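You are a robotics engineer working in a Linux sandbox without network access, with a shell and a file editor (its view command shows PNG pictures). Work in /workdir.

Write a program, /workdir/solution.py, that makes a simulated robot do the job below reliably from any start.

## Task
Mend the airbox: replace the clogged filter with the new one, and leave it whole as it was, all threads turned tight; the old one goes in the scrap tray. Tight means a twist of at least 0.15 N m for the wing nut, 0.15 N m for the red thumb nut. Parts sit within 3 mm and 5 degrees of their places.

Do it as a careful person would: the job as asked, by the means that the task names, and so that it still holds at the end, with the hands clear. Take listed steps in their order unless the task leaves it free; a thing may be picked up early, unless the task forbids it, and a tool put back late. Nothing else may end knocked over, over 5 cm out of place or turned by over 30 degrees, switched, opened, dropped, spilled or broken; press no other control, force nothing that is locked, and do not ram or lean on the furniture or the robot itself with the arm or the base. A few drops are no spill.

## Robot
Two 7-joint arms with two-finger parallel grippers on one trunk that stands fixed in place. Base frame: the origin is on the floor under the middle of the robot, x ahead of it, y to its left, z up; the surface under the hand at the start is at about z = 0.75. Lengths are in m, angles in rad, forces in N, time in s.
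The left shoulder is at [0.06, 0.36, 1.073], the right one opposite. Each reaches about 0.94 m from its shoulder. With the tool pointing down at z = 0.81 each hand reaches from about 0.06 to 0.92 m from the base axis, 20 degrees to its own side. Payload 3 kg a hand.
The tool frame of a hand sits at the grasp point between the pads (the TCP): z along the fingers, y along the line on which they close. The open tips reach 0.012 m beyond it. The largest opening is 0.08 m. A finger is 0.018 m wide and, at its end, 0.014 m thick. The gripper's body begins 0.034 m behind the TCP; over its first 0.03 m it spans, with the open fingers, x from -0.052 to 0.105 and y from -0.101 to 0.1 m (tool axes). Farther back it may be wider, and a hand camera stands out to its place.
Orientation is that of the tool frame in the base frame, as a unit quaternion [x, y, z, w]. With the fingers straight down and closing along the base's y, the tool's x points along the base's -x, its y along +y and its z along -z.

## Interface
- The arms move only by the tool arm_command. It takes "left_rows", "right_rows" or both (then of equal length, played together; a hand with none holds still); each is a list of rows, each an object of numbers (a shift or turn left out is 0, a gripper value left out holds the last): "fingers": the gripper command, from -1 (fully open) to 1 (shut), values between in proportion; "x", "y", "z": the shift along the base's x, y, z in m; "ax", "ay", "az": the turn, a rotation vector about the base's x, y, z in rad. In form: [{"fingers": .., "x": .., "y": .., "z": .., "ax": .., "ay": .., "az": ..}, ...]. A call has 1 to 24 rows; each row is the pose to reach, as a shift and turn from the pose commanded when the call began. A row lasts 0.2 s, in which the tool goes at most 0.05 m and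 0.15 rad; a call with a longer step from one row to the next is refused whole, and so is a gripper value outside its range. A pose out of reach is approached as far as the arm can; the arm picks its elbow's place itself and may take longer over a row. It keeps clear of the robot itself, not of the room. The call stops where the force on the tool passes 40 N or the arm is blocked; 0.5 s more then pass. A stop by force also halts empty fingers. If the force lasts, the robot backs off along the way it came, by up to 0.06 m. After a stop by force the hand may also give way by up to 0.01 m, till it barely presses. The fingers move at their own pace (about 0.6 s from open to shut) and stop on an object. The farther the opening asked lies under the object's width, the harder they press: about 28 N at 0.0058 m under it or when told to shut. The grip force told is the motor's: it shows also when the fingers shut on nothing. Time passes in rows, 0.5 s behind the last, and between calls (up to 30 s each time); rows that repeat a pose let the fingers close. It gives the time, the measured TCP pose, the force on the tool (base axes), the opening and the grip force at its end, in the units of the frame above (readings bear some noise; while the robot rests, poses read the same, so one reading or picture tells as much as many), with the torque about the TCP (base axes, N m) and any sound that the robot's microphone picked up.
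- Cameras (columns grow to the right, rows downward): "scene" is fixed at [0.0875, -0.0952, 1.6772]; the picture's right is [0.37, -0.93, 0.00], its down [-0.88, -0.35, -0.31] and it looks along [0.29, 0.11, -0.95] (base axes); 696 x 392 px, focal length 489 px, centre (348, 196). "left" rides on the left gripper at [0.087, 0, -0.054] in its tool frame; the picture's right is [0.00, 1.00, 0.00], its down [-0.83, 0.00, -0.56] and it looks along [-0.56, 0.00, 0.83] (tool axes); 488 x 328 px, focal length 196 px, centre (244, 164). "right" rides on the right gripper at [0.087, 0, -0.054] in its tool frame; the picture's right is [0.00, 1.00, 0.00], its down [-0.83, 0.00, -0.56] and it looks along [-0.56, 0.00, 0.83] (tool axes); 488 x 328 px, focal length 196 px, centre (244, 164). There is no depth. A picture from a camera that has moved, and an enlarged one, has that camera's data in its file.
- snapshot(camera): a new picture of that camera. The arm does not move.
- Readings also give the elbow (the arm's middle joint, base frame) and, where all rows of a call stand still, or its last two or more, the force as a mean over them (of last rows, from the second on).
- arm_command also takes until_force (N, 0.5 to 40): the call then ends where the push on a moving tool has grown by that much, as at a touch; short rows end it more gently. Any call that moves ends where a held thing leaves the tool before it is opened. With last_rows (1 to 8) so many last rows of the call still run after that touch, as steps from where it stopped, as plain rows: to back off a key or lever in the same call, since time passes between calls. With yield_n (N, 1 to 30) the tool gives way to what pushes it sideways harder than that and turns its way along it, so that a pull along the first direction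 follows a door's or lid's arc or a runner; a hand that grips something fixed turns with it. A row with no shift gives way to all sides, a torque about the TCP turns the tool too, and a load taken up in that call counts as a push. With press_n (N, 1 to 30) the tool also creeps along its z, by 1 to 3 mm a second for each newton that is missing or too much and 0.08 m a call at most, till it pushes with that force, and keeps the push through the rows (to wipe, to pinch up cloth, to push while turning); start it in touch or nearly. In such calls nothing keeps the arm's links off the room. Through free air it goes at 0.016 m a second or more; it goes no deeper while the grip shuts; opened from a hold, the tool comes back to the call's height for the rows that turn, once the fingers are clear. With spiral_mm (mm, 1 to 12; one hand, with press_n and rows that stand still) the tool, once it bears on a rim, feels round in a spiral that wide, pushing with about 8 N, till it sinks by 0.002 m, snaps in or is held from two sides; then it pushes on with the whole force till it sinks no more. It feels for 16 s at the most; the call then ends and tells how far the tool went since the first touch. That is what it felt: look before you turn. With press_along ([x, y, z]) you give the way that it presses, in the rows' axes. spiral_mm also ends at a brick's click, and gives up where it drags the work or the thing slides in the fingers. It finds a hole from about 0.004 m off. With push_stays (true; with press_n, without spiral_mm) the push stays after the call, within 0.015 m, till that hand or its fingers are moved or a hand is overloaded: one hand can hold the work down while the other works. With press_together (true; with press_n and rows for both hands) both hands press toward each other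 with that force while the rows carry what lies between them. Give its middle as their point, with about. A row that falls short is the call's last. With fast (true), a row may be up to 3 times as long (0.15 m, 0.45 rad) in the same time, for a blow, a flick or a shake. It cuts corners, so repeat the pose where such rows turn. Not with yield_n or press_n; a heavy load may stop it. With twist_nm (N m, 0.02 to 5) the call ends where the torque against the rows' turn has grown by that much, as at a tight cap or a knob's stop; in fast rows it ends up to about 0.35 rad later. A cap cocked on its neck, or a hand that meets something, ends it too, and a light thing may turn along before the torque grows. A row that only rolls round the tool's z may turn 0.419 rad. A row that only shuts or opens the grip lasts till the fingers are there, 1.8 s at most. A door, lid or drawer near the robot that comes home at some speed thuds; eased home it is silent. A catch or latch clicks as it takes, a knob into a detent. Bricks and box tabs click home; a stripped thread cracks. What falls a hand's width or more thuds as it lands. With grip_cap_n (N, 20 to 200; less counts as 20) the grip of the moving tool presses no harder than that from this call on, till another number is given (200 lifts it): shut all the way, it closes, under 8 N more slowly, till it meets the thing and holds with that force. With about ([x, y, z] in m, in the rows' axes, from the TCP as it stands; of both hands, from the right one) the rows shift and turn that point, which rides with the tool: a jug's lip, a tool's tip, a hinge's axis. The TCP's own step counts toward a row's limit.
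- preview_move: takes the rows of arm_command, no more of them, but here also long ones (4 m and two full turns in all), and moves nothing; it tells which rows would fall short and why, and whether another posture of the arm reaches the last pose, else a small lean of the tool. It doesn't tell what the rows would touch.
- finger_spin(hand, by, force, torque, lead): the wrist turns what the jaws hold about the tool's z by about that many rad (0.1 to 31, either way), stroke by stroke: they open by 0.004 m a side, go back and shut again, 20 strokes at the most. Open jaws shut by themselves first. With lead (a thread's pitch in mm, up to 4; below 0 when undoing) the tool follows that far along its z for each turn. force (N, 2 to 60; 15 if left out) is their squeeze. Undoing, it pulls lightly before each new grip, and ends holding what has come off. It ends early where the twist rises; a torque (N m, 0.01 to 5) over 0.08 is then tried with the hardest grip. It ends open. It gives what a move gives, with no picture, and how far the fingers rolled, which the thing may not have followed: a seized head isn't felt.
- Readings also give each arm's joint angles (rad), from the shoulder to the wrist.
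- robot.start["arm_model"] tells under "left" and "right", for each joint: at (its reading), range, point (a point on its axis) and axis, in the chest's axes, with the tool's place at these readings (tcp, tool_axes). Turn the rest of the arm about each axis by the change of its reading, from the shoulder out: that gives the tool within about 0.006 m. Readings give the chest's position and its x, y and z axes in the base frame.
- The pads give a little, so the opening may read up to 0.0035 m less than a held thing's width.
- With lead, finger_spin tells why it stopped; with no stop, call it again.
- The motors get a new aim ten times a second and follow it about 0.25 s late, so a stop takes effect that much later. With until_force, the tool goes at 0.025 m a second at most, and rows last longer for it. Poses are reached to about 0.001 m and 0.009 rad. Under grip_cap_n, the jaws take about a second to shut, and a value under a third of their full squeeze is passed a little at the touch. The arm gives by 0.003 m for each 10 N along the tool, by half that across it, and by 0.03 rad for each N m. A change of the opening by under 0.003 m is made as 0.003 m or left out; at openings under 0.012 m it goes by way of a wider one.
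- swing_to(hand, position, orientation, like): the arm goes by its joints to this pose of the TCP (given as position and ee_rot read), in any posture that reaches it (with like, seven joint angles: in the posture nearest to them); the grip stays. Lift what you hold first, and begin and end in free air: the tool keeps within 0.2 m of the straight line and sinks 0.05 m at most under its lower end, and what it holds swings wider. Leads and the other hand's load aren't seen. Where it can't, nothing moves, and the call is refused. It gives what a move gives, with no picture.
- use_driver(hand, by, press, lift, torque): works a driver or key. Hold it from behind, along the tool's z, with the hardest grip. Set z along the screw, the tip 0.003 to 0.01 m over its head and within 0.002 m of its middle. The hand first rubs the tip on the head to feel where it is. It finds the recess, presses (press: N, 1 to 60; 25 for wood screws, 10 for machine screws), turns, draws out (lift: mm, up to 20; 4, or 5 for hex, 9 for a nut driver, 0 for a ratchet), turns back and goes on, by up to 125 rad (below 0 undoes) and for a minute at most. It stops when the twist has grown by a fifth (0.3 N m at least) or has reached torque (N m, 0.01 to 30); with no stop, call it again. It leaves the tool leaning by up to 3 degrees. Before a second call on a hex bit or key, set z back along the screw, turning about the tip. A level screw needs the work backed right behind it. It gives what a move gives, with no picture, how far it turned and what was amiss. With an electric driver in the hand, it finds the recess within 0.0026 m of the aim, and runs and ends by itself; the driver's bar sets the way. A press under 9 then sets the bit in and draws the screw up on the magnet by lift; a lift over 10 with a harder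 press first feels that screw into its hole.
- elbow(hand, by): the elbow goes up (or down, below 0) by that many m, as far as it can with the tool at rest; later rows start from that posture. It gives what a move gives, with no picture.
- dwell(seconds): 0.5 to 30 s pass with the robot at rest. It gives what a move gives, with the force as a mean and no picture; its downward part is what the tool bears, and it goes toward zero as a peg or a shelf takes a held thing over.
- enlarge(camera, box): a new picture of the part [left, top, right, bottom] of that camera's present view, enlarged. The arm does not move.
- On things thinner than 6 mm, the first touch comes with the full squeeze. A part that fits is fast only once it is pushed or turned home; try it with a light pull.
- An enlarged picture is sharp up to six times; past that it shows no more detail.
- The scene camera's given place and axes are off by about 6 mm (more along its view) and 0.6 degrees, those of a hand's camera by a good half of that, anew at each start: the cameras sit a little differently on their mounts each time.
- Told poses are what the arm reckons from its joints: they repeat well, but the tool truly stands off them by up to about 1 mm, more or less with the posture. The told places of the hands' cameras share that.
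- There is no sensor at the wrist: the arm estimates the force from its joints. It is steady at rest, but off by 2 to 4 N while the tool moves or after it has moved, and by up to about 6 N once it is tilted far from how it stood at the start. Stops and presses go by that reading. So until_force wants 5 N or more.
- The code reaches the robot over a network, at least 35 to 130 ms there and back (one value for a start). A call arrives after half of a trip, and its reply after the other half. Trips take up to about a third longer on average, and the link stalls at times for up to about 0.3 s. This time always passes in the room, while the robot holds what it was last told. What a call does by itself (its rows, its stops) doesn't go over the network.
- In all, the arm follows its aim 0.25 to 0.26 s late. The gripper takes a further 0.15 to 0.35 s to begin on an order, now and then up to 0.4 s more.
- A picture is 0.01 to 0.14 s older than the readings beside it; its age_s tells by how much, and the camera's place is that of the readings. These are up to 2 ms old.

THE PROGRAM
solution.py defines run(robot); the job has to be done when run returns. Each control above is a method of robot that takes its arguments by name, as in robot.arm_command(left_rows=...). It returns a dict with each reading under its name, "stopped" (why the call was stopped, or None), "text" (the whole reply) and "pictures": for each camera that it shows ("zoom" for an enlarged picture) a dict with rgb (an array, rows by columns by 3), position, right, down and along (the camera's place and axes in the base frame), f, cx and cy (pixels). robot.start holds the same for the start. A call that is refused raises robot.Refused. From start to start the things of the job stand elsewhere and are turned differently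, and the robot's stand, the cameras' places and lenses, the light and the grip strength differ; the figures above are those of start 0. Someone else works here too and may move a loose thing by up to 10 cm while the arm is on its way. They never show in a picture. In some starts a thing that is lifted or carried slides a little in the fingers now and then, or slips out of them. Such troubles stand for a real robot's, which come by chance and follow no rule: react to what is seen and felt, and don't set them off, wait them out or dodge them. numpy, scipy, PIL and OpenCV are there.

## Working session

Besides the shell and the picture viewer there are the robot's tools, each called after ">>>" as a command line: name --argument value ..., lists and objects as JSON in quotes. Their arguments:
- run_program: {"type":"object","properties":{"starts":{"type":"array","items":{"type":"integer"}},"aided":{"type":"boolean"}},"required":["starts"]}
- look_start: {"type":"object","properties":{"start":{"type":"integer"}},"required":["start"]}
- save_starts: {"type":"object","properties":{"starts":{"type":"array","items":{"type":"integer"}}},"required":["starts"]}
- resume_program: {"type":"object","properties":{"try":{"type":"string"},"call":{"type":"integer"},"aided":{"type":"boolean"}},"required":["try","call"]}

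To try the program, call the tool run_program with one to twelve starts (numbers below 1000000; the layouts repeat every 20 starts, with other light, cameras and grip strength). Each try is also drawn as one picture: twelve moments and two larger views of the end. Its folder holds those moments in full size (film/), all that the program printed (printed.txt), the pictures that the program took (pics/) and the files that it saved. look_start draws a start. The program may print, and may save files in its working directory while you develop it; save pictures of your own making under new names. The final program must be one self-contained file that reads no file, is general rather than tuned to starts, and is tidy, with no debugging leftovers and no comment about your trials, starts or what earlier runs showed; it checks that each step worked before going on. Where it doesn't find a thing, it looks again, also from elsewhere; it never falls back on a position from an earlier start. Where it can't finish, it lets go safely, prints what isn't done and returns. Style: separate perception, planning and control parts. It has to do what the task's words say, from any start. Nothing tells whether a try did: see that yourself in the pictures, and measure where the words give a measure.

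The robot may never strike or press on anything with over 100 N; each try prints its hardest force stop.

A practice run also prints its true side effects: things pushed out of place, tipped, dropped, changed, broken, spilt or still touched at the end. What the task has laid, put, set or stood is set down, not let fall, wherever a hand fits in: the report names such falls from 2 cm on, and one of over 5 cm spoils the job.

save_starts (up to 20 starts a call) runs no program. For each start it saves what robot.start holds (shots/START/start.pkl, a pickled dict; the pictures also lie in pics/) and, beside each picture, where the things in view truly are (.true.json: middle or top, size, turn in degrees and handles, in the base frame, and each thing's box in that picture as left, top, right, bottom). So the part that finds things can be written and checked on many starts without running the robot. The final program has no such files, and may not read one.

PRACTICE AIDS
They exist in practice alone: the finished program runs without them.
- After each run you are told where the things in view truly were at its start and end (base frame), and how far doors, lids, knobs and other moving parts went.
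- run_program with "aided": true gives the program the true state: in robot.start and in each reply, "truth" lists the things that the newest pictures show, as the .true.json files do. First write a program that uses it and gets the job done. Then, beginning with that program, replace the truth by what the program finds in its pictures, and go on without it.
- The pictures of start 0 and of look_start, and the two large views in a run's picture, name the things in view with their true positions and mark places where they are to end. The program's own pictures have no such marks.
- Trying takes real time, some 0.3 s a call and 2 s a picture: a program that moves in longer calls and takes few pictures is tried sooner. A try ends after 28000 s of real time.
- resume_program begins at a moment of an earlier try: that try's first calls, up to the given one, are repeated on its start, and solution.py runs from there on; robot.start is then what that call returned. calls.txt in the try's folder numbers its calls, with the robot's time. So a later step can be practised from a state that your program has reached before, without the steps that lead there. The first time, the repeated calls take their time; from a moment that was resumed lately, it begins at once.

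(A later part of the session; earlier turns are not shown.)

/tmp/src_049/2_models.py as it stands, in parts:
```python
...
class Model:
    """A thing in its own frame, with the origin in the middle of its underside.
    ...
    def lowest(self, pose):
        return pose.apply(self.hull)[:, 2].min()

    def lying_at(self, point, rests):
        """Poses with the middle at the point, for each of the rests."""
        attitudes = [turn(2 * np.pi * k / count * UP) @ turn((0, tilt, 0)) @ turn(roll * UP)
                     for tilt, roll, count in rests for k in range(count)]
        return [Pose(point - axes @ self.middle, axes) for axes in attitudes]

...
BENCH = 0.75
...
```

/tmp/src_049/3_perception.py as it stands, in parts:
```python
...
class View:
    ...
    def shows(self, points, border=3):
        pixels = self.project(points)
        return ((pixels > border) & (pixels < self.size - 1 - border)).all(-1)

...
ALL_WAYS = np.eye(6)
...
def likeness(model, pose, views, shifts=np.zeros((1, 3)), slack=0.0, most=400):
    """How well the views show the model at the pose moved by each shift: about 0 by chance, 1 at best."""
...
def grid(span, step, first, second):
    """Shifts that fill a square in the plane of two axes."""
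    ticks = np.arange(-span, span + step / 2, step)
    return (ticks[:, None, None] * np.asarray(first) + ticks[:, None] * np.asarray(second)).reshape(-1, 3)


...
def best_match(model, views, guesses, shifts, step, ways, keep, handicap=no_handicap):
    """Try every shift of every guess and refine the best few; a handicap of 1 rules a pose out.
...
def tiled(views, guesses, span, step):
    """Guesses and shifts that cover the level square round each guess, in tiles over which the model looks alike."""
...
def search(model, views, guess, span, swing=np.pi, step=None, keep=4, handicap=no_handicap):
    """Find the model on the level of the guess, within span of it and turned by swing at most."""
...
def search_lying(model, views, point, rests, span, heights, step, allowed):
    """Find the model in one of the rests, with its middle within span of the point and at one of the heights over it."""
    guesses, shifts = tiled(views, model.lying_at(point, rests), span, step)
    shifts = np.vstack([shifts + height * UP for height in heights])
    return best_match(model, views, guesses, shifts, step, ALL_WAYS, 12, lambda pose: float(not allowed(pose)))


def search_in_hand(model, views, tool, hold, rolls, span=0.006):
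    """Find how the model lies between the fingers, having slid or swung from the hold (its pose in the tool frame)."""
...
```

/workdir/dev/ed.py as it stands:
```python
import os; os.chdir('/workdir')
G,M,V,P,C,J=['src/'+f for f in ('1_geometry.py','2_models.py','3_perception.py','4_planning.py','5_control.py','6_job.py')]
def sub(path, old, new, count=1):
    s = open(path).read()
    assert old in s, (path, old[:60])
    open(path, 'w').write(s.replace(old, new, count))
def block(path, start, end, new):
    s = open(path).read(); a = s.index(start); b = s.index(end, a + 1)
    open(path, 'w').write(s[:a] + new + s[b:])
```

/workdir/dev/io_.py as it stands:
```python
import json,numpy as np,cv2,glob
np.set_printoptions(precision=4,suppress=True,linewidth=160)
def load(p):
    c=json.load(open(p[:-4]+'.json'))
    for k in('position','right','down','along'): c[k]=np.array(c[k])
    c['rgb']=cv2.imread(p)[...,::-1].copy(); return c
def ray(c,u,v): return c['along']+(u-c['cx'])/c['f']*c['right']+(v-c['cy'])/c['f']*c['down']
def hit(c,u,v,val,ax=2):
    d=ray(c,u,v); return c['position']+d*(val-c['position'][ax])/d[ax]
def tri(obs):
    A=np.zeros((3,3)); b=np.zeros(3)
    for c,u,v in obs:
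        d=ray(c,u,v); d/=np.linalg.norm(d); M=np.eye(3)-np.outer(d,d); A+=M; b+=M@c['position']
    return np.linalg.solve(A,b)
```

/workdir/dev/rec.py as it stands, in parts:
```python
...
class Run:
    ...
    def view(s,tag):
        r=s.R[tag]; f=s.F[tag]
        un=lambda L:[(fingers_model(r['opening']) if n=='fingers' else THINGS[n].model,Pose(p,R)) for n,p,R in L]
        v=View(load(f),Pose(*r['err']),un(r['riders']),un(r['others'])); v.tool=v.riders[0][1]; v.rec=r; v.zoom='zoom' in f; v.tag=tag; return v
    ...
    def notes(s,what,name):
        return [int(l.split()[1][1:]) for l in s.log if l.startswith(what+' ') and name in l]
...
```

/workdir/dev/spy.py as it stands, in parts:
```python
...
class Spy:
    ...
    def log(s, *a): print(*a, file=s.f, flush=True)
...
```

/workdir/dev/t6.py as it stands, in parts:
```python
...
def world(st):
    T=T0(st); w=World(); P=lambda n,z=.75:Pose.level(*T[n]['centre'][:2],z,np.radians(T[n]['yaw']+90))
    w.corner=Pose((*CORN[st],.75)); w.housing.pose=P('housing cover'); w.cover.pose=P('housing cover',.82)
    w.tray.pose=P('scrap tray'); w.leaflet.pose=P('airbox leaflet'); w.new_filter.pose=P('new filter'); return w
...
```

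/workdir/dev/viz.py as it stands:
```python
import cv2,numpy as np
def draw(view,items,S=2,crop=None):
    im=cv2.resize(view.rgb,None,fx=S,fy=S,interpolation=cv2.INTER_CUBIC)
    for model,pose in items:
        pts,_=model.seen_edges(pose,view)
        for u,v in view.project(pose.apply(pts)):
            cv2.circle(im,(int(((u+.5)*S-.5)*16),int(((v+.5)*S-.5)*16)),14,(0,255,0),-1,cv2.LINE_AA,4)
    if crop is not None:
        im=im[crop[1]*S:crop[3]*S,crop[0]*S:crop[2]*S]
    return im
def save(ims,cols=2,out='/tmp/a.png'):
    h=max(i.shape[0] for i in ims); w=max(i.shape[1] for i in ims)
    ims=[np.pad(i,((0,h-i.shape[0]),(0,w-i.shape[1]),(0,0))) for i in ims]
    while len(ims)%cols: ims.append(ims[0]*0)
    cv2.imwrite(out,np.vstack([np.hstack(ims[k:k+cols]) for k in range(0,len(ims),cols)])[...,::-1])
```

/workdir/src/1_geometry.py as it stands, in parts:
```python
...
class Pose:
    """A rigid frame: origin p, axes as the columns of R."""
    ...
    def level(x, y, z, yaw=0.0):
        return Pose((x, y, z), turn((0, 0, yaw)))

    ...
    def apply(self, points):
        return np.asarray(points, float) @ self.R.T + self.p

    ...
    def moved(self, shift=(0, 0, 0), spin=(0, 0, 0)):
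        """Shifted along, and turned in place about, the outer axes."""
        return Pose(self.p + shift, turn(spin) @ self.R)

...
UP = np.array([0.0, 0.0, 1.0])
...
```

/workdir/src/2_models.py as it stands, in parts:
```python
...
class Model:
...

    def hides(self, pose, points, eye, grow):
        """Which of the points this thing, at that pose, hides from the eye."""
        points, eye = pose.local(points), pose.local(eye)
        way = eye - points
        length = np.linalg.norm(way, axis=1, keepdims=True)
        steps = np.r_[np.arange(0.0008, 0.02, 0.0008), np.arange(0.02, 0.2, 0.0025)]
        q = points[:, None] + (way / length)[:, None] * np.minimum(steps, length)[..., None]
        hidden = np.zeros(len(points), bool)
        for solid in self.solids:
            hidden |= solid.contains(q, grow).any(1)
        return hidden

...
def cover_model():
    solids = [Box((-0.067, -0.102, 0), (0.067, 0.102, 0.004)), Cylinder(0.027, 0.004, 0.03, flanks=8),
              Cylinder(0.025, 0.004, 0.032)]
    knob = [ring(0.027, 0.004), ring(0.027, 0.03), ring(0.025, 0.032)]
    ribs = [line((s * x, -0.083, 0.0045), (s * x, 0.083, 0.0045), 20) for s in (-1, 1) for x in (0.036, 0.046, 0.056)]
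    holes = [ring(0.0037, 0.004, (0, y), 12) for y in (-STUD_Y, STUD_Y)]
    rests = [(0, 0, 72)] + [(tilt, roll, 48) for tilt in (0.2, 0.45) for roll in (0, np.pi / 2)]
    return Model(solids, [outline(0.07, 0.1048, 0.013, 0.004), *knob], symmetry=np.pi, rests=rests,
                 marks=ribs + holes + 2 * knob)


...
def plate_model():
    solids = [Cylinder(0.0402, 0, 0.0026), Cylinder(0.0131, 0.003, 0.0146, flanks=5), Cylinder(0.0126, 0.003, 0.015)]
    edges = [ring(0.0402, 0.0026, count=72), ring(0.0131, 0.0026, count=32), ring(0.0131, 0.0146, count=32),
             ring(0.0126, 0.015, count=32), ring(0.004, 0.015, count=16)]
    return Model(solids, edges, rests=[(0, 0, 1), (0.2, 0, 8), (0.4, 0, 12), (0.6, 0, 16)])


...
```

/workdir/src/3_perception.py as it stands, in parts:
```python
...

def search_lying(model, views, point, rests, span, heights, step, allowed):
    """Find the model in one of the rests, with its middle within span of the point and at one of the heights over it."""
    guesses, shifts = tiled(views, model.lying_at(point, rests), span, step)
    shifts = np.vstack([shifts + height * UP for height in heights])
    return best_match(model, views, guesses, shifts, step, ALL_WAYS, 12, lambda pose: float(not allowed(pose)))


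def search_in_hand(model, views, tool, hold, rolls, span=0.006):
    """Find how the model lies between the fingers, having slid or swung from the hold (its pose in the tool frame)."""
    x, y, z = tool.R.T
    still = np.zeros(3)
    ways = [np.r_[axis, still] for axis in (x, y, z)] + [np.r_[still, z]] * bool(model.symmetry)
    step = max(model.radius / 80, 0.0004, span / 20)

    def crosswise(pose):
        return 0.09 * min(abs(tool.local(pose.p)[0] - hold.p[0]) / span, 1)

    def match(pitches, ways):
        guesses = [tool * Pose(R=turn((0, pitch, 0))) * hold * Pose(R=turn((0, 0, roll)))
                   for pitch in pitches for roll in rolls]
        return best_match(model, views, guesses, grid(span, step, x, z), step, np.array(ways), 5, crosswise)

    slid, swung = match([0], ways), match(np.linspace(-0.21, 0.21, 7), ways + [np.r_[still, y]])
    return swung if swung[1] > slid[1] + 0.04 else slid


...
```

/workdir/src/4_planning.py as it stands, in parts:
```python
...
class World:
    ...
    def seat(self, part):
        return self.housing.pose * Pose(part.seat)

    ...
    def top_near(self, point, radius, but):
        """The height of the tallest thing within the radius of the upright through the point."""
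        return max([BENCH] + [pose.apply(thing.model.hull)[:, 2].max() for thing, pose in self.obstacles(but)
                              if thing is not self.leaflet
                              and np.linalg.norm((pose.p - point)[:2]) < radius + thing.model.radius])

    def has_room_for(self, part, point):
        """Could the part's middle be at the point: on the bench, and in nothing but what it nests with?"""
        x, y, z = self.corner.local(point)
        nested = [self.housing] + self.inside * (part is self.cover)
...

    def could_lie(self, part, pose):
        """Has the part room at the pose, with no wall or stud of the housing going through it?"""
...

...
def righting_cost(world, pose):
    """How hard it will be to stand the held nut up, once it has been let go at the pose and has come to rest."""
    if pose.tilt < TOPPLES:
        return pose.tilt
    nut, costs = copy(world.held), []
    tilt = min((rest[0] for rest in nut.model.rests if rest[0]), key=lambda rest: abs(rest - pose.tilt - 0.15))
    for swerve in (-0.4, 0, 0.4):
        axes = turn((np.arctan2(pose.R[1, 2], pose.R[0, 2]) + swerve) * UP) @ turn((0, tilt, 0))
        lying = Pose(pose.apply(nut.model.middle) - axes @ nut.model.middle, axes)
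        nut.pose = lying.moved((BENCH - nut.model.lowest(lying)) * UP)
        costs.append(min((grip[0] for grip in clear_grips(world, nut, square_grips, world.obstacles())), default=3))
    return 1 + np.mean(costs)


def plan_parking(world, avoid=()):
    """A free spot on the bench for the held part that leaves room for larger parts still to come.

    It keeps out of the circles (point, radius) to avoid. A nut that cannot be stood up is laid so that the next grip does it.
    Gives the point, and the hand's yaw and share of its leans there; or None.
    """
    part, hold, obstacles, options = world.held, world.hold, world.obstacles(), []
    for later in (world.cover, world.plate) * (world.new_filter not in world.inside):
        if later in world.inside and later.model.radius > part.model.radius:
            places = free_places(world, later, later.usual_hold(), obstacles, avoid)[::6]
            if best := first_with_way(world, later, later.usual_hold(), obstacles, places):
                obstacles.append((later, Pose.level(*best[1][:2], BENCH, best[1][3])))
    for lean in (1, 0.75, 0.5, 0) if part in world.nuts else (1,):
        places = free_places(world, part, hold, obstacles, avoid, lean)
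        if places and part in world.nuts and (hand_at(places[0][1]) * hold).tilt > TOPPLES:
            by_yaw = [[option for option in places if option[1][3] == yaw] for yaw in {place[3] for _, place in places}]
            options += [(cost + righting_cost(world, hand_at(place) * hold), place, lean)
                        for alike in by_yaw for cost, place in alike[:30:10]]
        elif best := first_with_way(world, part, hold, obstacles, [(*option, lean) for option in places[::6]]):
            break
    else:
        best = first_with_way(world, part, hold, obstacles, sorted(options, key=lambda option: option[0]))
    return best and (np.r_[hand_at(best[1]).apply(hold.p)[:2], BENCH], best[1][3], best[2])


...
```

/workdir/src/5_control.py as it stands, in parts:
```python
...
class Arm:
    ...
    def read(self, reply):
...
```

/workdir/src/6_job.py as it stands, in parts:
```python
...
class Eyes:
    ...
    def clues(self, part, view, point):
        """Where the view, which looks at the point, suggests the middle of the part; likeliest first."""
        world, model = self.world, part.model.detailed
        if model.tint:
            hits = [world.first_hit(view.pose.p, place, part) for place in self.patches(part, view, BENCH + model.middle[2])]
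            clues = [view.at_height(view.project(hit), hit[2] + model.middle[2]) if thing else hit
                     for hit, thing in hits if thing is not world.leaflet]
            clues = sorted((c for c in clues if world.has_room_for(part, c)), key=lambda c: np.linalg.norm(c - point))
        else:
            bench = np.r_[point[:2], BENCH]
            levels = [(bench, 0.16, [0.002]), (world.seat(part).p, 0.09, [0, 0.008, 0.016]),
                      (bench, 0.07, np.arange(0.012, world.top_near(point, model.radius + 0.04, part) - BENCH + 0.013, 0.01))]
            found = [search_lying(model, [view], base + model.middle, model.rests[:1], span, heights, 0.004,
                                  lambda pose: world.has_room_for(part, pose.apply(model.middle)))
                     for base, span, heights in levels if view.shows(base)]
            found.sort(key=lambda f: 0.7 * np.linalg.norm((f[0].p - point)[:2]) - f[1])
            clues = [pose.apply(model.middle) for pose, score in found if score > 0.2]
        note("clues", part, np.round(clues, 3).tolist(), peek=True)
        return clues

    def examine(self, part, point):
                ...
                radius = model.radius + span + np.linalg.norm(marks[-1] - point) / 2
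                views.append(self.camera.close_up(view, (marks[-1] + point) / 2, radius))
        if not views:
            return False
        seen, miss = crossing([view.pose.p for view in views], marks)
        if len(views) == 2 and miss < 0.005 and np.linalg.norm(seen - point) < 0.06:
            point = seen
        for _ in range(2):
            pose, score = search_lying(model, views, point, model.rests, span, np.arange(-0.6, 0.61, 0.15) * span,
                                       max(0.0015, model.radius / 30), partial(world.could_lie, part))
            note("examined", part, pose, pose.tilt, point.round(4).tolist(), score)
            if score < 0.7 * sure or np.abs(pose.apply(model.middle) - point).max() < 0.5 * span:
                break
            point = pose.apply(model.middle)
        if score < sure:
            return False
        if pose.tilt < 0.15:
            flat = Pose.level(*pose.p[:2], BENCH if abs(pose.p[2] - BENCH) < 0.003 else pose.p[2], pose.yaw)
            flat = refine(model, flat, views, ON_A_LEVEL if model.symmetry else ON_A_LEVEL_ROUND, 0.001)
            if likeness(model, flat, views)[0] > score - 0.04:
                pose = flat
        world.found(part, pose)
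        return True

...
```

```bash
cd /workdir && cat dev/rec.py dev/hunts.py | head -90; grep -n "HUNT\|clues" runs/049_start106/log.txt | head -12 | cut -c1-220; grep -n "HUNT\|clues" runs/049_start104/log.txt | cut -c1-220| head -14; grep -n "HUNT\|clues" runs/049_start101/log.txt | cut -c1-220 | head -14
```

```text
from bundle import *; import pickle,re
W=World(); THINGS={t.name:t for t in W.parts+[W.housing,W.tray,W.leaflet]}
class Run:
    def __init__(s,d):
        s.d=d if d.startswith('runs') else glob.glob('runs/'+d)[0]; s.R={r['tag']:r for r in pickle.load(open(s.d+'/views.pkl','rb'))}; s.log=open(s.d+'/log.txt').read().splitlines()
        fs=sorted([f for f in glob.glob(s.d+'/pics/*.png') if '/000_' not in f],key=lambda f:int(f.split('/')[-1].split('_')[0])); s.F={}; k=0
        for t,r in sorted(s.R.items()):
            p=(Pose(*r['riders'][0][1:])*MOUNT).p
            while np.linalg.norm(np.array(json.load(open(fs[k][:-4]+'.json'))['position'])-p)>0.003: k+=1
            s.F[t]=fs[k]; k+=1
    def view(s,tag):
        r=s.R[tag]; f=s.F[tag]
        un=lambda L:[(fingers_model(r['opening']) if n=='fingers' else THINGS[n].model,Pose(p,R)) for n,p,R in L]
        v=View(load(f),Pose(*r['err']),un(r['riders']),un(r['others'])); v.tool=v.riders[0][1]; v.rec=r; v.zoom='zoom' in f; v.tag=tag; return v
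    def group(s,tag):
        "full view and zooms up to tag"
        t=tag
        while t not in s.R or 'zoom' in s.F[t]: t-=1
        return [s.view(k) for k in range(t,tag+1) if k in s.R]
    def notes(s,what,name):
        return [int(l.split()[1][1:]) for l in s.log if l.startswith(what+' ') and name in l]
def truth_pose(v,thing,near):
    key={'cover':'cover','housing':'filter housing'}.get(thing.name,'thumb' if 'thumb' in thing.name else thing.name)
    t=min([t for t in v.rec['truth'] if key in t['name'] and 'centre' in t],key=lambda t:np.linalg.norm(np.array(t['centre'])[:2]-near[:2]))
    p=Pose.level(*t['centre'],np.radians(t['yaw']+90)); h=.09 if thing.name=='housing' else thing.model.height
    return p*Pose((-0.014*(thing.name=='housing'),0,-h/2))
# pictures taken from search heights after the survey, or with a pitched hand: signs of a hunt
import glob, json, sys, re, numpy as np
for d in [d for a in sys.argv[1:] for d in sorted(glob.glob(f'runs/{a}_start*'), key=lambda s: int(s.split('start')[1]))]:
    out = []
    for f in sorted(glob.glob(d + '/pics/*_right.json'), key=lambda f: int(re.search(r'(\d+)_right', f)[1])):
        n = int(re.search(r'(\d+)_right', f)[1]); j = json.load(open(f))
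        if n > 32 and (j['position'][2] > 0.99 or abs(j['along'][2] + 0.83) > 0.03): out.append(n)
    print(d[9:], len(glob.glob(d + '/pics/*_right.json')), out)
160:HUNT c173 cover
163:clues c177 cover [[0.345, -0.076, 0.836], [0.345, -0.076, 0.836], [0.408, -0.069, 0.761]] T([0.345, -0.077, 0.836], -100.0, 0) H([0.359, -0.08], -100.0)
187:HUNT c202 cover
190:clues c206 cover [[0.339, -0.132, 0.865], [0.347, -0.212, 0.823], [0.316, -0.218, 0.778]] T([0.46, -0.155, 0.805], -94.0, 35) H([0.359, -0.08], -100.0)
214:clues c238 cover [[0.371, -0.279, 0.813], [0.274, -0.198, 0.781], [0.365, -0.166, 0.839]] T([0.46, -0.155, 0.805], -94.0, 35) H([0.359, -0.08], -100.0)
234:clues c265 cover [[0.384, -0.308, 0.871], [0.373, -0.164, 0.863], [0.351, -0.114, 0.759]] T([0.46, -0.155, 0.805], -94.0, 35) H([0.359, -0.08], -100.0)
264:clues c305 cover [[0.325, -0.265, 0.869], [0.321, -0.127, 0.863], [0.377, -0.061, 0.761]] T([0.46, -0.155, 0.805], -94.0, 35) H([0.359, -0.08], -100.0)
288:clues c338 cover [[0.542, -0.207, 0.807], [0.357, -0.068, 0.767]] T([0.46, -0.155, 0.805], -94.0, 35) H([0.359, -0.08], -100.0)
296:clues c350 cover [[0.256, -0.449, 0.845]] T([0.46, -0.155, 0.805], -94.0, 35) H([0.359, -0.08], -100.0)
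308:clues c364 cover [[0.473, -0.295, 0.768]] T([0.46, -0.155, 0.805], -94.0, 35) H([0.359, -0.08], -100.0)
317:clues c377 cover [[0.271, -0.015, 0.871], [0.278, -0.018, 0.865], [0.378, 0.132, 0.771]] T([0.46, -0.155, 0.805], -94.0, 35) H([0.359, -0.08], -100.0)
338:clues c406 cover [[0.534, 0.005, 0.82], [0.361, -0.086, 0.784]] T([0.46, -0.155, 0.805], -94.0, 35) H([0.359, -0.08], -100.0)
221:HUNT c239 wing nut
224:clues c243 wing nut [[0.6, -0.121, 0.758]] T([0.601, -0.121, 0.758], -32.0, 0) H([0.532, -0.001], -101.0)
250:HUNT c270 wing nut
255:clues c276 wing nut [[0.62, -0.122, 0.758]] T([0.621, -0.122, 0.758], -30.0, 0) H([0.532, -0.001], -101.0)
301:HUNT c326 wing nut
305:clues c331 wing nut [[0.487, -0.222, 0.758]] T([0.489, -0.222, 0.758], 150.0, 0) H([0.532, -0.001], -101.0)
315:clues c345 wing nut [[0.489, -0.224, 0.758]] T([0.489, -0.222, 0.758], 150.0, 0) H([0.532, -0.001], -101.0)
328:clues c362 wing nut [[0.491, -0.223, 0.758]] T([0.489, -0.222, 0.758], 150.0, 0) H([0.532, -0.001], -101.0)
332:clues c367 wing nut [[0.486, -0.222, 0.758], [0.362, -0.392, 0.758]] T([0.489, -0.222, 0.758], 150.0, 0) H([0.532, -0.001], -101.0)
342:clues c381 wing nut [[0.488, -0.223, 0.758]] T([0.489, -0.222, 0.758], 150.0, 0) H([0.532, -0.001], -101.0)
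344:clues c384 wing nut [] TNone H([0.532, -0.001], -101.0)
346:clues c387 wing nut [] TNone H([0.532, -0.001], -101.0)
349:clues c391 wing nut [[0.487, -0.22, 0.758], [0.364, -0.227, 0.758]] T([0.489, -0.222, 0.758], 150.0, 0) H([0.532, -0.001], -101.0)
360:clues c406 wing nut [] TNone H([0.532, -0.001], -101.0)
71:HUNT c82 right thumb nut
76:clues c88 right thumb nut [[0.442, 0.003, 0.835]] T([0.442, 0.004, 0.833], 138.0, 0) H([0.394, -0.066], -104.0)
154:HUNT c171 left thumb nut
157:clues c175 left thumb nut [[0.298, 0.209, 0.759]] T([0.297, 0.208, 0.759], 128.0, 0) H([0.395, -0.065], -104.0)
306:HUNT c328 new filter
310:clues c333 new filter [[0.302, -0.264, 0.779]] T([0.306, -0.263, 0.779], -45.0, 0) H([0.395, -0.066], -104.0)
386:HUNT c411 end plate
391:clues c417 end plate [[0.368, -0.055, 0.831], [0.36, -0.057, 0.843], [0.487, -0.003, 0.767]] T([0.419, -0.106, 0.792], -78.0, 68) H([0.395, -0.066], -104.0)
408:clues c444 end plate [[0.386, -0.086, 0.842], [0.392, -0.076, 0.82], [0.459, 0.073, 0.755]] T([0.419, -0.106, 0.792], -78.0, 68) H([0.395, -0.066], -104.0)
431:clues c476 end plate [[0.34, -0.071, 0.76], [0.395, -0.068, 0.834], [0.383, -0.057, 0.82]] T([0.419, -0.106, 0.792], -78.0, 68) H([0.395, -0.066], -104.0)
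442:clues c491 end plate [[0.308, -0.053, 0.873], [0.371, -0.051, 0.817], [0.456, -0.062, 0.76]] T([0.419, -0.106, 0.792], -78.0, 68) H([0.395, -0.066], -104.0)
458:clues c517 end plate [[0.382, -0.054, 0.829], [0.581, 0.002, 0.842], [0.473, -0.132, 0.749]] T([0.419, -0.106, 0.792], -78.0, 68) H([0.395, -0.066], -104.0)
471:clues c537 end plate [[0.369, -0.068, 0.821], [0.38, -0.153, 0.826], [0.434, -0.125, 0.749]] T([0.419, -0.106, 0.792], -78.0, 68) H([0.395, -0.066], -104.0)
484:clues c557 end plate [[0.39, -0.075, 0.824]] T([0.419, -0.106, 0.792], -78.0, 68) H([0.395, -0.066], -104.0)
```

```bash
cd /workdir && cat > /tmp/v.py <<'EOF'
import sys; sys.path.insert(0,'/workdir/dev')
from rec import *
from PIL import Image
ims=[]
for run,tags in (('049_start106',(205,237,337)),('049_start101',(416,443,475)),('049_start104',None)):
    r=Run(run)
    if tags is None: tags=[t-1 for t in r.notes('clues','end plate')[:3]]
    ims.append(np.hstack([r.view(t).rgb for t in tags]))
Image.fromarray(np.vstack(ims)).save('/tmp/a.png')
EOF
cat dev/bundle.py | head; python3 /tmp/v.py
```

```text
import sys,glob; sys.path.insert(0,'/workdir/dev')
from io_ import *; from percept import *; from viz import *
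MOUNT=Pose((0.0866,0,-0.0536),np.array([[0,1,0],[-0.8259,0,-0.5638],[-0.5638,0,0.8259]]).T)
def mk(p,err=None,w=0.08):
    v=View(load(p),err); v.tool=v.told*MOUNT.inverse(); v.blockers=[(fingers_model(w),v.tool)]; v.riders=list(v.blockers); return v
def bundle(views,scene,P,free,rounds=((0.002,0.0015,0.001),(0.0007,0.0005,0.0004,0.0003),(0.0003,0.0002,0.0002))):
    """scene(P,i,view)->[(model,pose)]; P has ex,ey,ez,rx,ry,rz,fs"""
    f0=[v.f for v in views]
    def setcam(P):
        e=Pose((P['ex'],P['ey'],P['ez']),turn((P['rx'],P['ry'],P['rz'])))
```

View /tmp/a.png

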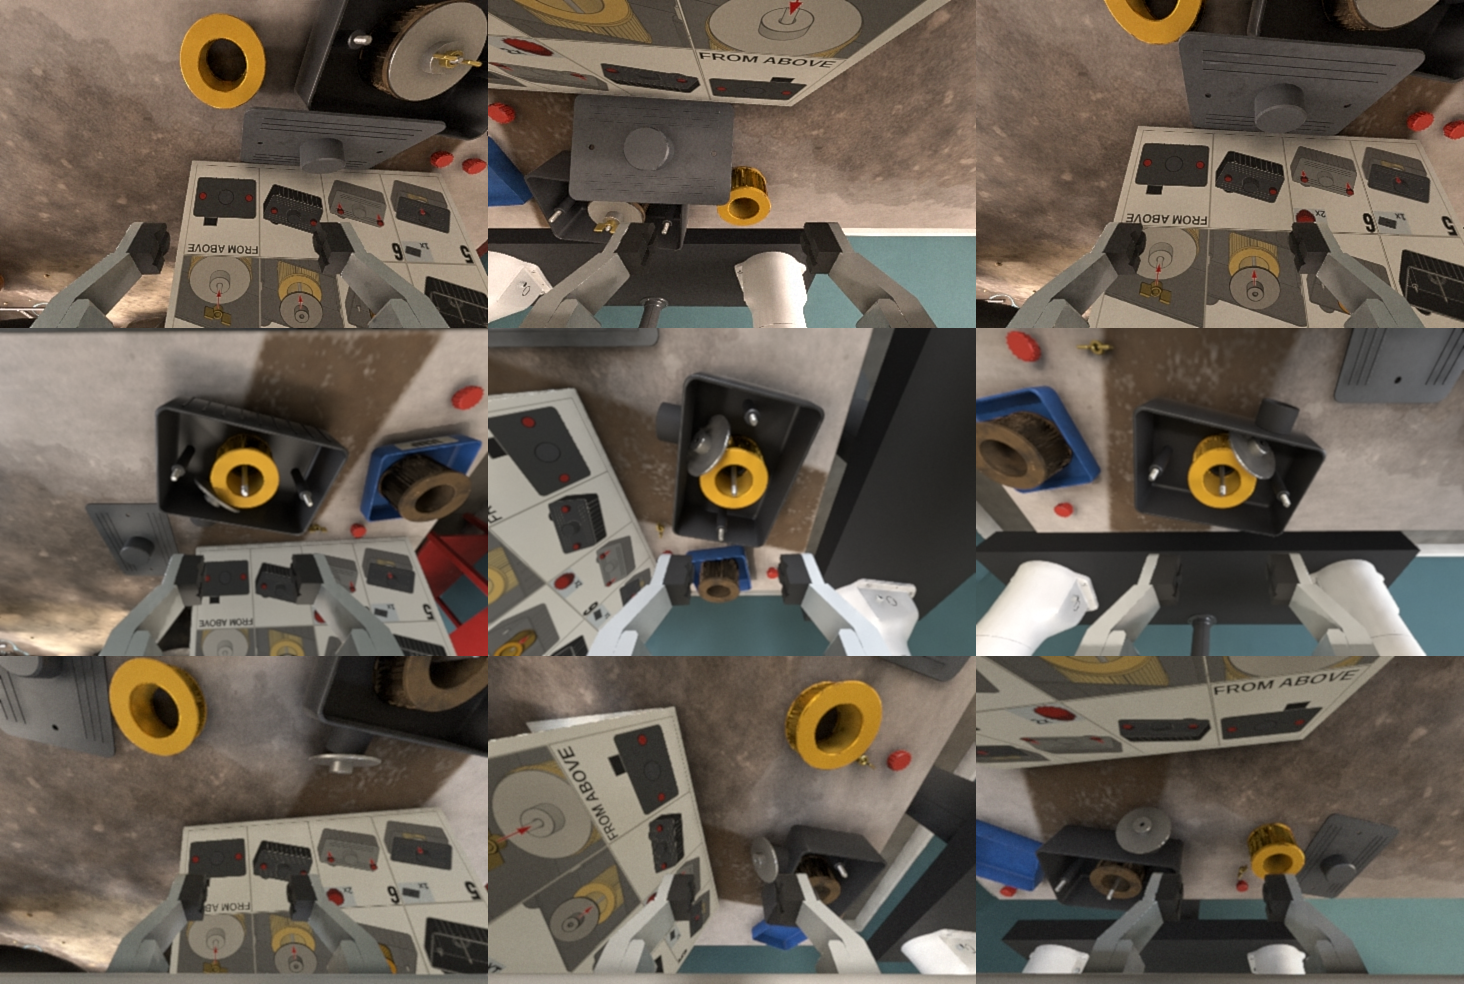

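```bash
cd /workdir && python3 - <<'EOF'
import glob,re
for d in sorted(glob.glob('runs/0[234]*_start*')):
    try: L=open(d+'/log.txt').read().splitlines()
    except: continue
    last=-99; g=None
    for i,l in enumerate(L):
        if l.startswith('INJECT'): last=i
        if l.startswith('grip '): g=i
        if l.startswith('SLIPPED') and i-last>8 and g is not None:
            calls=[x for x in L[g:i] if x.startswith('  c')]
            t=[float(re.search(r' t(\d+)',x)[1]) for x in calls]
            k=next((j for j,x in enumerate(calls) if re.search(r' g(\d+)',x) and float(re.search(r' g([\d.]+)',x)[1])>15),0)
            print(d[5:],l[8:100],'| calls',len(calls)-k,'dt',t[-1]-t[k] if t else '')
EOF
```

```text
025_start44 c211 end plate [0.52 0.   0.87] T([0.518, 0.001, 0.819], -92.0, 0) H([0.532, 0.0], -95.0) | calls 3 dt 3.0
025_start51 c227 end plate [ 0.45 -0.16  0.82] T([0.452, -0.166, 0.777], -79.0, 24) H([0.481, 0.052], -8 | calls 4 dt 4.0
028_start52 c163 cover [ 0.58 -0.2   0.88] T([0.594, -0.164, 0.805], -111.0, 26) H([0.501, -0.082], -124 | calls 5 dt 6.0
028_start56 c169 left thumb nut [0.35 0.12 0.87] T([0.409, 0.113, 0.761], 15.0, 62) H([0.49, -0.046], -9 | calls 4 dt 6.0
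029_start70 c142 left thumb nut [0.43 0.16 0.87] T([0.426, 0.143, 0.759], -8.0, 0) H([0.375, -0.011], -9 | calls 6 dt 10.0
029_start75 c503 cover [ 0.5  -0.35  0.82] T([0.506, -0.351, 0.766], -95.0, 0) H([0.523, -0.104], -101.0 | calls 6 dt 7.0
030_start81 c81 right thumb nut [0.52 0.15 0.8 ] T([0.52, 0.149, 0.759], -58.0, 0) H([0.394, -0.065], -1 | calls 9 dt 13.0
030_start82 c787 left thumb nut [ 0.43 -0.1   1.03] T([0.382, -0.133, 0.833], -115.0, 0) H([0.408, -0.05 | calls 6 dt 8.0
030_start82 c825 left thumb nut [ 0.49 -0.1   1.03] T([0.453, -0.158, 0.838], 84.0, 0) H([0.461, -0.077] | calls 10 dt 27.0
040_start101 c169 cover [ 0.55 -0.25  0.88] T([0.528, -0.227, 0.794], -22.0, 14) H([0.395, -0.068], -104. | calls 6 dt 8.0
040_start111 c251 end plate [ 0.46 -0.04  0.88] T([0.459, 0.008, 0.832], -90.0, 20) H([0.482, 0.054], -87 | calls 5 dt 6.0
049_start101 c169 left thumb nut [0.3  0.21 0.81] T([0.297, 0.208, 0.759], 128.0, 0) H([0.395, -0.065], - | calls 5 dt 8.0
049_start111 c137 left thumb nut [ 0.48 -0.11  0.88] T([0.446, -0.125, 0.761], 104.0, 83) H([0.482, 0.052 | calls 5 dt 8.0
049_start111 c362 left thumb nut [0.36 0.18 0.86] T([0.53, -0.323, 0.759], -129.0, 0) H([0.482, 0.052], - | calls 4 dt 8.0
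```

```bash
cd /workdir && cat > /tmp/e3.py <<'EOF'
import sys; sys.path.insert(0,'/workdir/dev')
from ed import *
# models
sub(M, '''    def hides(self, pose, points, eye, grow):''', '''    def grounded(self, pose, level):
        """The pose, raised or lowered until its lowest point is on the level."""
        return pose.moved((level - self.lowest(pose)) * UP)

    def hides(self, pose, points, eye, grow):''')
sub(M, "for tilt in (0.2, 0.45) for roll", "for tilt in (0.2, 0.45, 0.7) for roll")
sub(M, "    return Model(solids, edges, rests=[(0, 0, 1), (0.2, 0, 8), (0.4, 0, 12), (0.6, 0, 16)])",
 "    rests = [(0, 0, 1), (0.2, 0, 8), (0.4, 0, 12), (0.6, 0, 16), (0.85, 0, 20), (1.1, 0, 24), (1.35, 0, 24)]\n"
 "    return Model(solids, edges, rests=rests)")
# perception
block(V, 'def search_lying(', 'def search_in_hand(', '''def search_lying(model, views, guesses, span, heights, step, allowed):
    """Find the model lying like one of the guesses, within span of it and at one of the heights over it."""
    guesses, shifts = tiled(views, guesses, span, step)
    shifts = np.vstack([shifts + height * UP for height in heights])
    return best_match(model, views, guesses, shifts, step, ALL_WAYS, 12, lambda pose: float(not allowed(pose)))


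''')
block(J, "            bench = np.r_[point[:2], BENCH]\n", "            found.sort(", '''            flat, leaning = ([model.grounded(pose, BENCH) for pose in model.lying_at(point, rests)]
                             for rests in (model.rests[:1], model.rests[1:]))
            seated = model.lying_at(world.seat(part).p + model.middle, model.rests[:1])
            on_top = np.arange(0.012, world.top_near(point, model.radius + 0.04, part) - BENCH + 0.013, 0.01)
            searches = [(flat, 0.16, [0.002]), (leaning, 0.12, [0.002]), (seated, 0.09, [0, 0.008, 0.016]), (flat, 0.07, on_top)]
            found = [search_lying(model, [view], guesses, span, heights, 0.004, partial(world.could_lie, part))
                     for guesses, span, heights in searches if view.shows(guesses[0].p)]
''')
sub(J, '''            pose, score = search_lying(model, views, point, model.rests, span, np.arange(-0.6, 0.61, 0.15) * span,
                                       max(0.0015, model.radius / 30), partial(world.could_lie, part))
''', '''            pose, score = search_lying(model, views, model.lying_at(point, model.rests), span, np.linspace(-0.6, 0.6, 9) * span,
                                       max(0.0015, model.radius / 30), partial(world.could_lie, part))
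''')
sub(J, '''        if score < sure:
            return False
''', '''        if score < sure - 0.08 * (part.small and abs(model.lowest(pose) - BENCH) < 0.005):
            return False
''')
sub(P, '''        lying = Pose(pose.apply(nut.model.middle) - axes @ nut.model.middle, axes)
        nut.pose = lying.moved((BENCH - nut.model.lowest(lying)) * UP)
''', '''        nut.pose = nut.model.grounded(Pose(pose.apply(nut.model.middle) - axes @ nut.model.middle, axes), BENCH)
''')
sub(P, "for lean in (1, 0.75, 0.5, 0) if part in world.nuts else (1,):", "for lean in (1, 0.75, 0.5, 0):")
sub(P, "if places and part in world.nuts and (hand_at", "if places and part.small and (hand_at")
EOF
python3 /tmp/e3.py; cat dev/percept.py | head -5; cat > /tmp/t.py <<'EOF'
import sys; sys.path.insert(0,'/workdir/dev')
from rec import *
import time
class E(Eyes):
    def __init__(s,w): s.world=w
import percept; 
def note(*a,**k): pass
percept.note=note
def world_for(r,v):
    w=W; S=pickle.load(open(r.d+'/states.pkl','rb')); st=S[max(k for k in S if S[k]['n']<=v.tag)]
    for t in THINGS.values(): t.pose=None
    for n,p,R in v.rec['others']: THINGS[n].pose=Pose(p,R)
    w.corner=Pose(*st['corner']); w.inside=[THINGS[n] for n in st['inside']]; return w
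for run,name in [a.split(':') for a in sys.argv[1:]]:
    r=Run(run); name={'c':'cover','p':'end plate'}[name]
    for tag in r.notes('clues',name)[:3]:
        v=r.view(tag-1); w=world_for(r,v); part=THINGS[name]; w.inside=[p for p in w.inside if p is not part]
        if part.pose is None: continue
        t=[t for t in v.rec['truth'] if name in t['name']]; t0=time.time()
        c=E(w).clues(part,v,np.r_[part.pose.p[:2],BENCH+.02])
        print(run,tag,t and (t[0]['centre'],t[0]['tilt']),'from',part.pose.p[:2].round(2),[(np.round((x-t[0]['centre'])*1000)).tolist() for x in c] if t else c,'%.0fs'%(time.time()-t0),flush=True)
EOF
(timeout 570 python3 /tmp/t.py 049_start106:c 049_start108:c > /tmp/o1.txt 2>&1 & timeout 570 python3 /tmp/t.py 049_start101:p 049_start104:p 049_start103:p 049_start110:p 049_start108:p 049_start103:c >/tmp/o2.txt 2>&1; wait; cat /tmp/o1.txt /tmp/o2.txt | cut -c1-260)
```

```text
import glob as _g
for _f in sorted(_g.glob('/workdir/src/[1234]_*.py')): exec(compile(open(_f).read(),_f,'exec'))
Traceback (most recent call last):
  File "/tmp/t.py", line 4, in <module>
    class E(Eyes):
            ^^^^
NameError: name 'Eyes' is not defined. Did you mean: 'bytes'?
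Traceback (most recent call last):
  File "/tmp/t.py", line 4, in <module>
    class E(Eyes):
            ^^^^
NameError: name 'Eyes' is not defined. Did you mean: 'bytes'?
```

```bash
cd /workdir && sed -i 's/\[1234\]_/[1-6]_/' dev/percept.py && cp /tmp/t.py dev/clues.py && (timeout 570 python3 dev/clues.py 049_start106:c 049_start108:c > /tmp/o1.txt 2>&1 & timeout 570 python3 dev/clues.py 049_start101:p 049_start104:p 049_start103:p 049_start110:p 049_start108:p 049_start103:c >/tmp/o2.txt 2>&1; wait; cat /tmp/o1.txt /tmp/o2.txt | cut -c1-260)
```

```text
049_start106 177 ([0.345, -0.077, 0.836], 0) from [ 0.35 -0.08] [[-0.0, 1.0, 0.0], [-0.0, 1.0, 0.0], [100.0, 10.0, -8.0], [59.0, 11.0, -79.0]] 46s
049_start106 206 ([0.46, -0.155, 0.805], 35) from [ 0.37 -0.26] [[-121.0, 23.0, 60.0], [-108.0, -106.0, 19.0], [-119.0, -114.0, 36.0]] 45s
049_start106 238 ([0.46, -0.155, 0.805], 35) from [ 0.37 -0.26] [[-205.0, -205.0, -25.0], [-83.0, -126.0, 12.0], [-215.0, -180.0, -44.0], [-59.0, 155.0, 45.0]] 38s
049_start108 168 ([0.441, -0.302, 0.803], 22) from [ 0.41 -0.37] [[1.0, 0.0, 0.0], [11.0, -12.0, -20.0], [9.0, -10.0, -20.0]] 38s
049_start101 417 ([0.419, -0.106, 0.792], 68) from [ 0.38 -0.06] [[-33.0, 38.0, 42.0], [-51.0, 51.0, 39.0], [-59.0, 49.0, 51.0], [57.0, 124.0, -40.0]] 5s
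049_start101 444 ([0.419, -0.106, 0.792], 68) from [ 0.38 -0.06] [[-36.0, 41.0, 23.0], [-33.0, 20.0, 50.0], [-27.0, 30.0, 28.0], [40.0, 179.0, -37.0]] 5s
049_start101 476 ([0.419, -0.106, 0.792], 68) from [ 0.38 -0.06] [[-32.0, 44.0, 26.0], [-79.0, 35.0, -33.0], [-24.0, 38.0, 42.0], [-36.0, 49.0, 28.0]] 5s
049_start104 433 ([0.622, -0.061, 0.788], 66) from [ 0.67 -0.18] [[27.0, -134.0, 97.0], [11.0, 22.0, -39.0]] 5s
049_start104 444 ([0.622, -0.061, 0.788], 66) from [ 0.67 -0.18] [[88.0, -193.0, 86.0], [-104.0, 39.0, 28.0]] 5s
049_start104 467 ([0.622, -0.061, 0.788], 66) from [ 0.67 -0.18] [[-14.0, 2.0, -5.0], [-76.0, 55.0, 37.0], [205.0, -248.0, -14.0]] 5s
049_start103 418 ([0.43, -0.035, 0.827], 0) from [ 0.58 -0.2 ] [[158.0, -91.0, -13.0], [106.0, -89.0, -78.0], [262.0, -145.0, -22.0]] 5s
049_start103 436 ([0.43, -0.035, 0.827], 0) from [ 0.58 -0.2 ] [[65.0, -41.0, -44.0], [104.0, -102.0, -58.0], [-143.0, 103.0, 14.0]] 5s
049_start103 455 ([0.43, -0.035, 0.827], 0) from [ 0.58 -0.2 ] [[196.0, -94.0, 3.0], [1.0, -0.0, 1.0]] 5s
049_start110 386 ([0.314, 0.218, 0.757], 0) from [0.29 0.31] [[71.0, 141.0, 33.0], [0.0, -1.0, -0.0], [-7.0, 6.0, 10.0], [170.0, -350.0, 39.0]] 4s
049_start108 298 ([0.49, -0.116, 0.819], 0) from [ 0.49 -0.12] [[48.0, -1.0, -39.0], [-4.0, -1.0, 2.0], [1.0, -1.0, 0.0], [104.0, 62.0, -64.0]] 5s
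049_start103 180 ([0.327, -0.194, 0.796], 27) from [ 0.4  -0.32] [[-23.0, -5.0, -36.0], [-9.0, -2.0, -8.0]] 35s
```

```bash
cd /workdir && cat > /tmp/t2.py <<'EOF'
src=open('/workdir/dev/clues.py').read().split("for run,name in")[0]; exec(src)
from PIL import Image
ims=[]
for run,name,tags,tilt in (('049_start106','cover',(206,238,338),35),('049_start101','end plate',(417,444,476),68),('049_start104','end plate',(433,444,467),66)):
    r=Run(run); part=THINGS[name]; m=part.model.detailed; vs=[r.view(t-1) for t in tags]; w=world_for(r,vs[0]); w.inside=[p for p in w.inside if p is not part]
    c=np.array([t for v in vs for t in v.rec['truth'] if name in t['name']][0]['centre'])
    pose,score=search_lying(m,vs,m.lying_at(c,[(np.radians(tilt),ro,48) for ro in ((0,np.pi/2) if name=='cover' else (0,))]),0.006,[-0.004,0,0.004],0.002,lambda p:True)
    print(run,score,pose.apply(m.middle)-c,np.degrees(pose.tilt),pose.R[:,2],'low',m.lowest(pose),w.could_lie(part,pose),w.has_room_for(part,pose.apply(m.middle)))
    for v in vs:
        sh=grid(0.02,0.004,(1,0,0),(0,1,0))
        best=max((likeness(m,m.grounded(g,BENCH+0.002),[v],sh,0.0024,90).max(),) for g in m.lying_at(c,m.rests[1:]) if g.R[:,2]@pose.R[:,2]>0.97)
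        print('   ',likeness(m,pose,[v]),likeness(m,pose,[v],np.zeros((2,3)),0.0024,90)[0],best)
        ims.append(draw(v,[(m,pose)],1))
save(ims,3)
EOF
python3 /tmp/t2.py; grep -n "def save" -A6 dev/viz.py
```

```text
049_start106 0.5462400308366511 [ 0.0005  0.0008 -0.0005] 34.71978329069137 [ 0.5666 -0.0583  0.8219] low 0.7508654517729556 True True
    [0.5067] 0.4328899353542574 (np.float64(0.3547861904880894),)
    [0.5143] 0.4506168991160317 (np.float64(0.4601958301652329),)
    [0.6003] 0.5224268997244604 (np.float64(0.4108352811292519),)
049_start101 0.43926003097938043 [-0.0007  0.0006  0.0039] 68.2861112750933 [ 0.6882 -0.6241  0.37  ] low 0.756217125222653 True True
    [0.6214] 0.5855350249834961 (np.float64(0.6629803163242043),)
    [0.4584] 0.417153085557309 (np.float64(0.3817240733871549),)
    [0.2895] 0.2811809332533828 (np.float64(0.2793227893646514),)
049_start104 0.5156176064532979 [ 0.0004 -0.0009  0.0022] 66.99987083444604 [ 0.9157 -0.0936  0.3907] low 0.7506754607255541 True True
    [0.4766] 0.4243563476894012 (np.float64(0.41612099946054526),)
    [0.4333] 0.3760155568291755 (np.float64(0.3461500689711156),)
    [0.6074] 0.5339371567545818 (np.float64(0.5329128052080165),)
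11:def save(ims,cols=2,out='/tmp/a.png'):
12-    h=max(i.shape[0] for i in ims); w=max(i.shape[1] for i in ims)
13-    ims=[np.pad(i,((0,h-i.shape[0]),(0,w-i.shape[1]),(0,0))) for i in ims]
14-    while len(ims)%cols: ims.append(ims[0]*0)
15-    cv2.imwrite(out,np.vstack([np.hstack(ims[k:k+cols]) for k in range(0,len(ims),cols)])[...,::-1])
```

View /tmp/a.png

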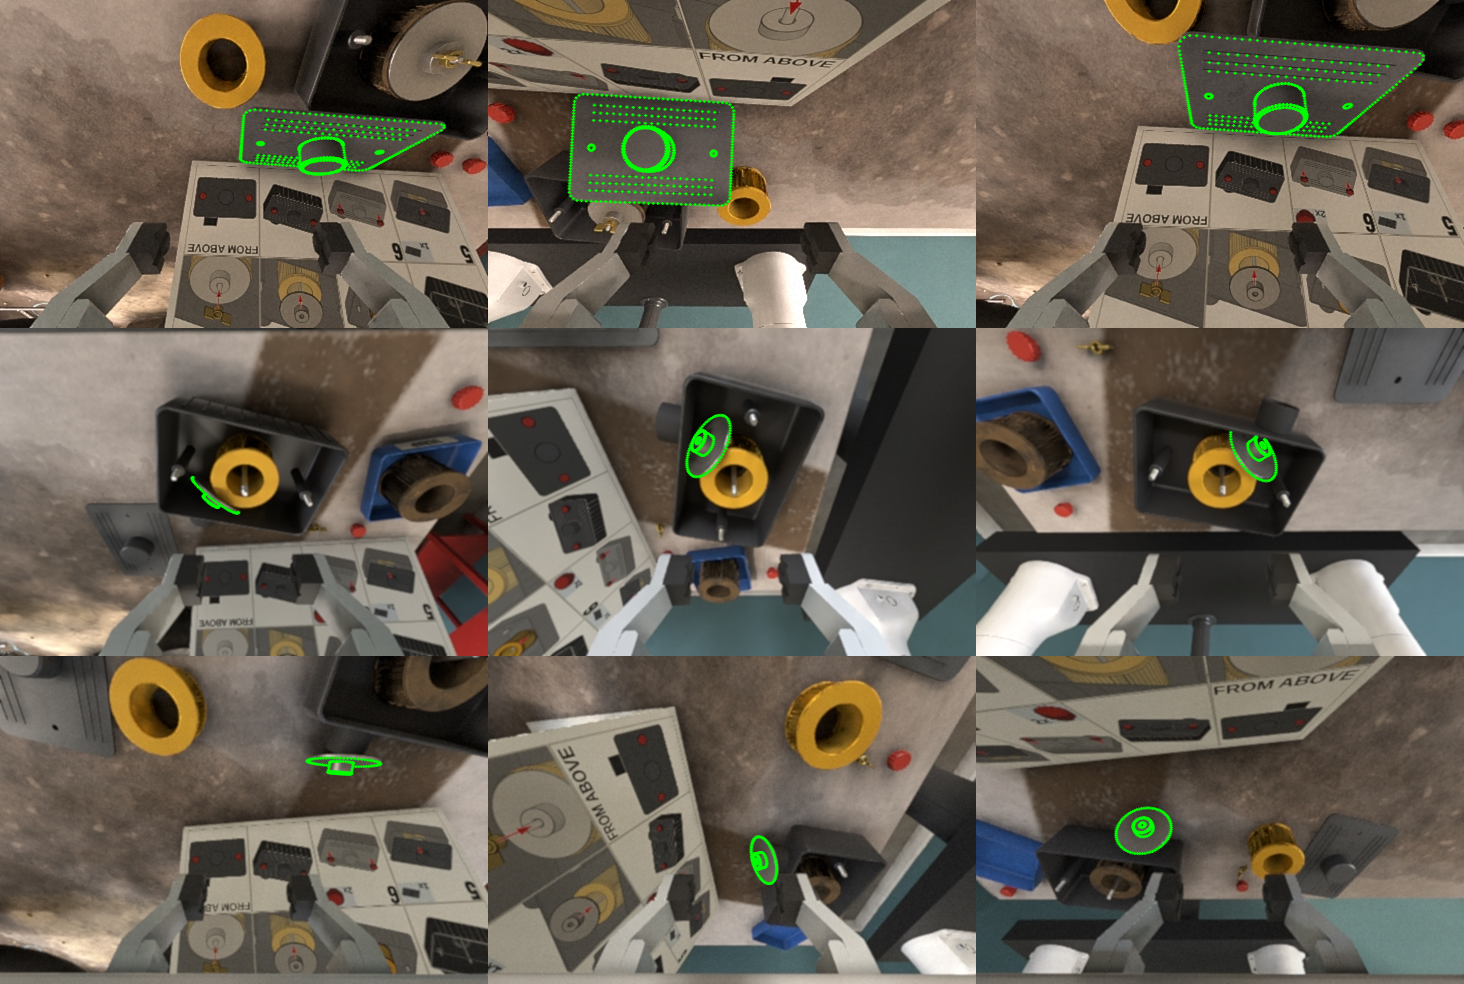

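```bash
cd /workdir && cat > /tmp/t3.py <<'EOF'
src=open('/workdir/dev/clues.py').read().split("for run,name in")[0]; exec(src)
for a in sys.argv[1:]:
    run,name=a.split(':'); r=Run(run); name={'c':'cover','p':'end plate'}[name]; part=THINGS[name]; m=part.model.detailed
    tags=r.notes('clues',name); tags=(tags[1:] if '106' in run else tags)[:3]
    vs=[r.view(t-1) for t in tags]; w=world_for(r,vs[0]); w.inside=[p for p in w.inside if p is not part]
    c=np.array([t for v in vs for t in v.rec['truth'] if name in t['name']][0]['centre']); point=part.pose.p
    if '104' in run: point=c+(0.03,-0.05,0)
    for n in (2,3):
        t0=time.time(); g=[m.grounded(p,BENCH) for p in m.lying_at(point,m.rests[1:])]
        pose,score=search_lying(m,vs[:n],g,0.12,[0.002],0.004,partial(w.could_lie,part))
        print(run,n,round(score,2),((pose.apply(m.middle)-c)*1000).round(),round(np.degrees(pose.tilt)),'%.0fs'%(time.time()-t0),flush=True)
EOF
(timeout 570 python3 /tmp/t3.py 049_start106:c > /tmp/o1.txt 2>&1 & timeout 570 python3 /tmp/t3.py 049_start101:p 049_start104:p >/tmp/o2.txt 2>&1; wait; cat /tmp/o1.txt /tmp/o2.txt | cut -c1-260)
```

```text
049_start106 2 0.36 [-192. -145.    4.] 37 40s
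049_start106 3 0.52 [ 1.  1. -0.] 35 62s
049_start101 2 0.67 [ 12. 170. -14.] 54 8s
049_start101 3 0.47 [1. 1. 0.] 70 12s
049_start104 2 0.62 [ 108. -154.   -6.] 75 8s
049_start104 3 0.52 [ 0. -1.  2.] 67 12s
```

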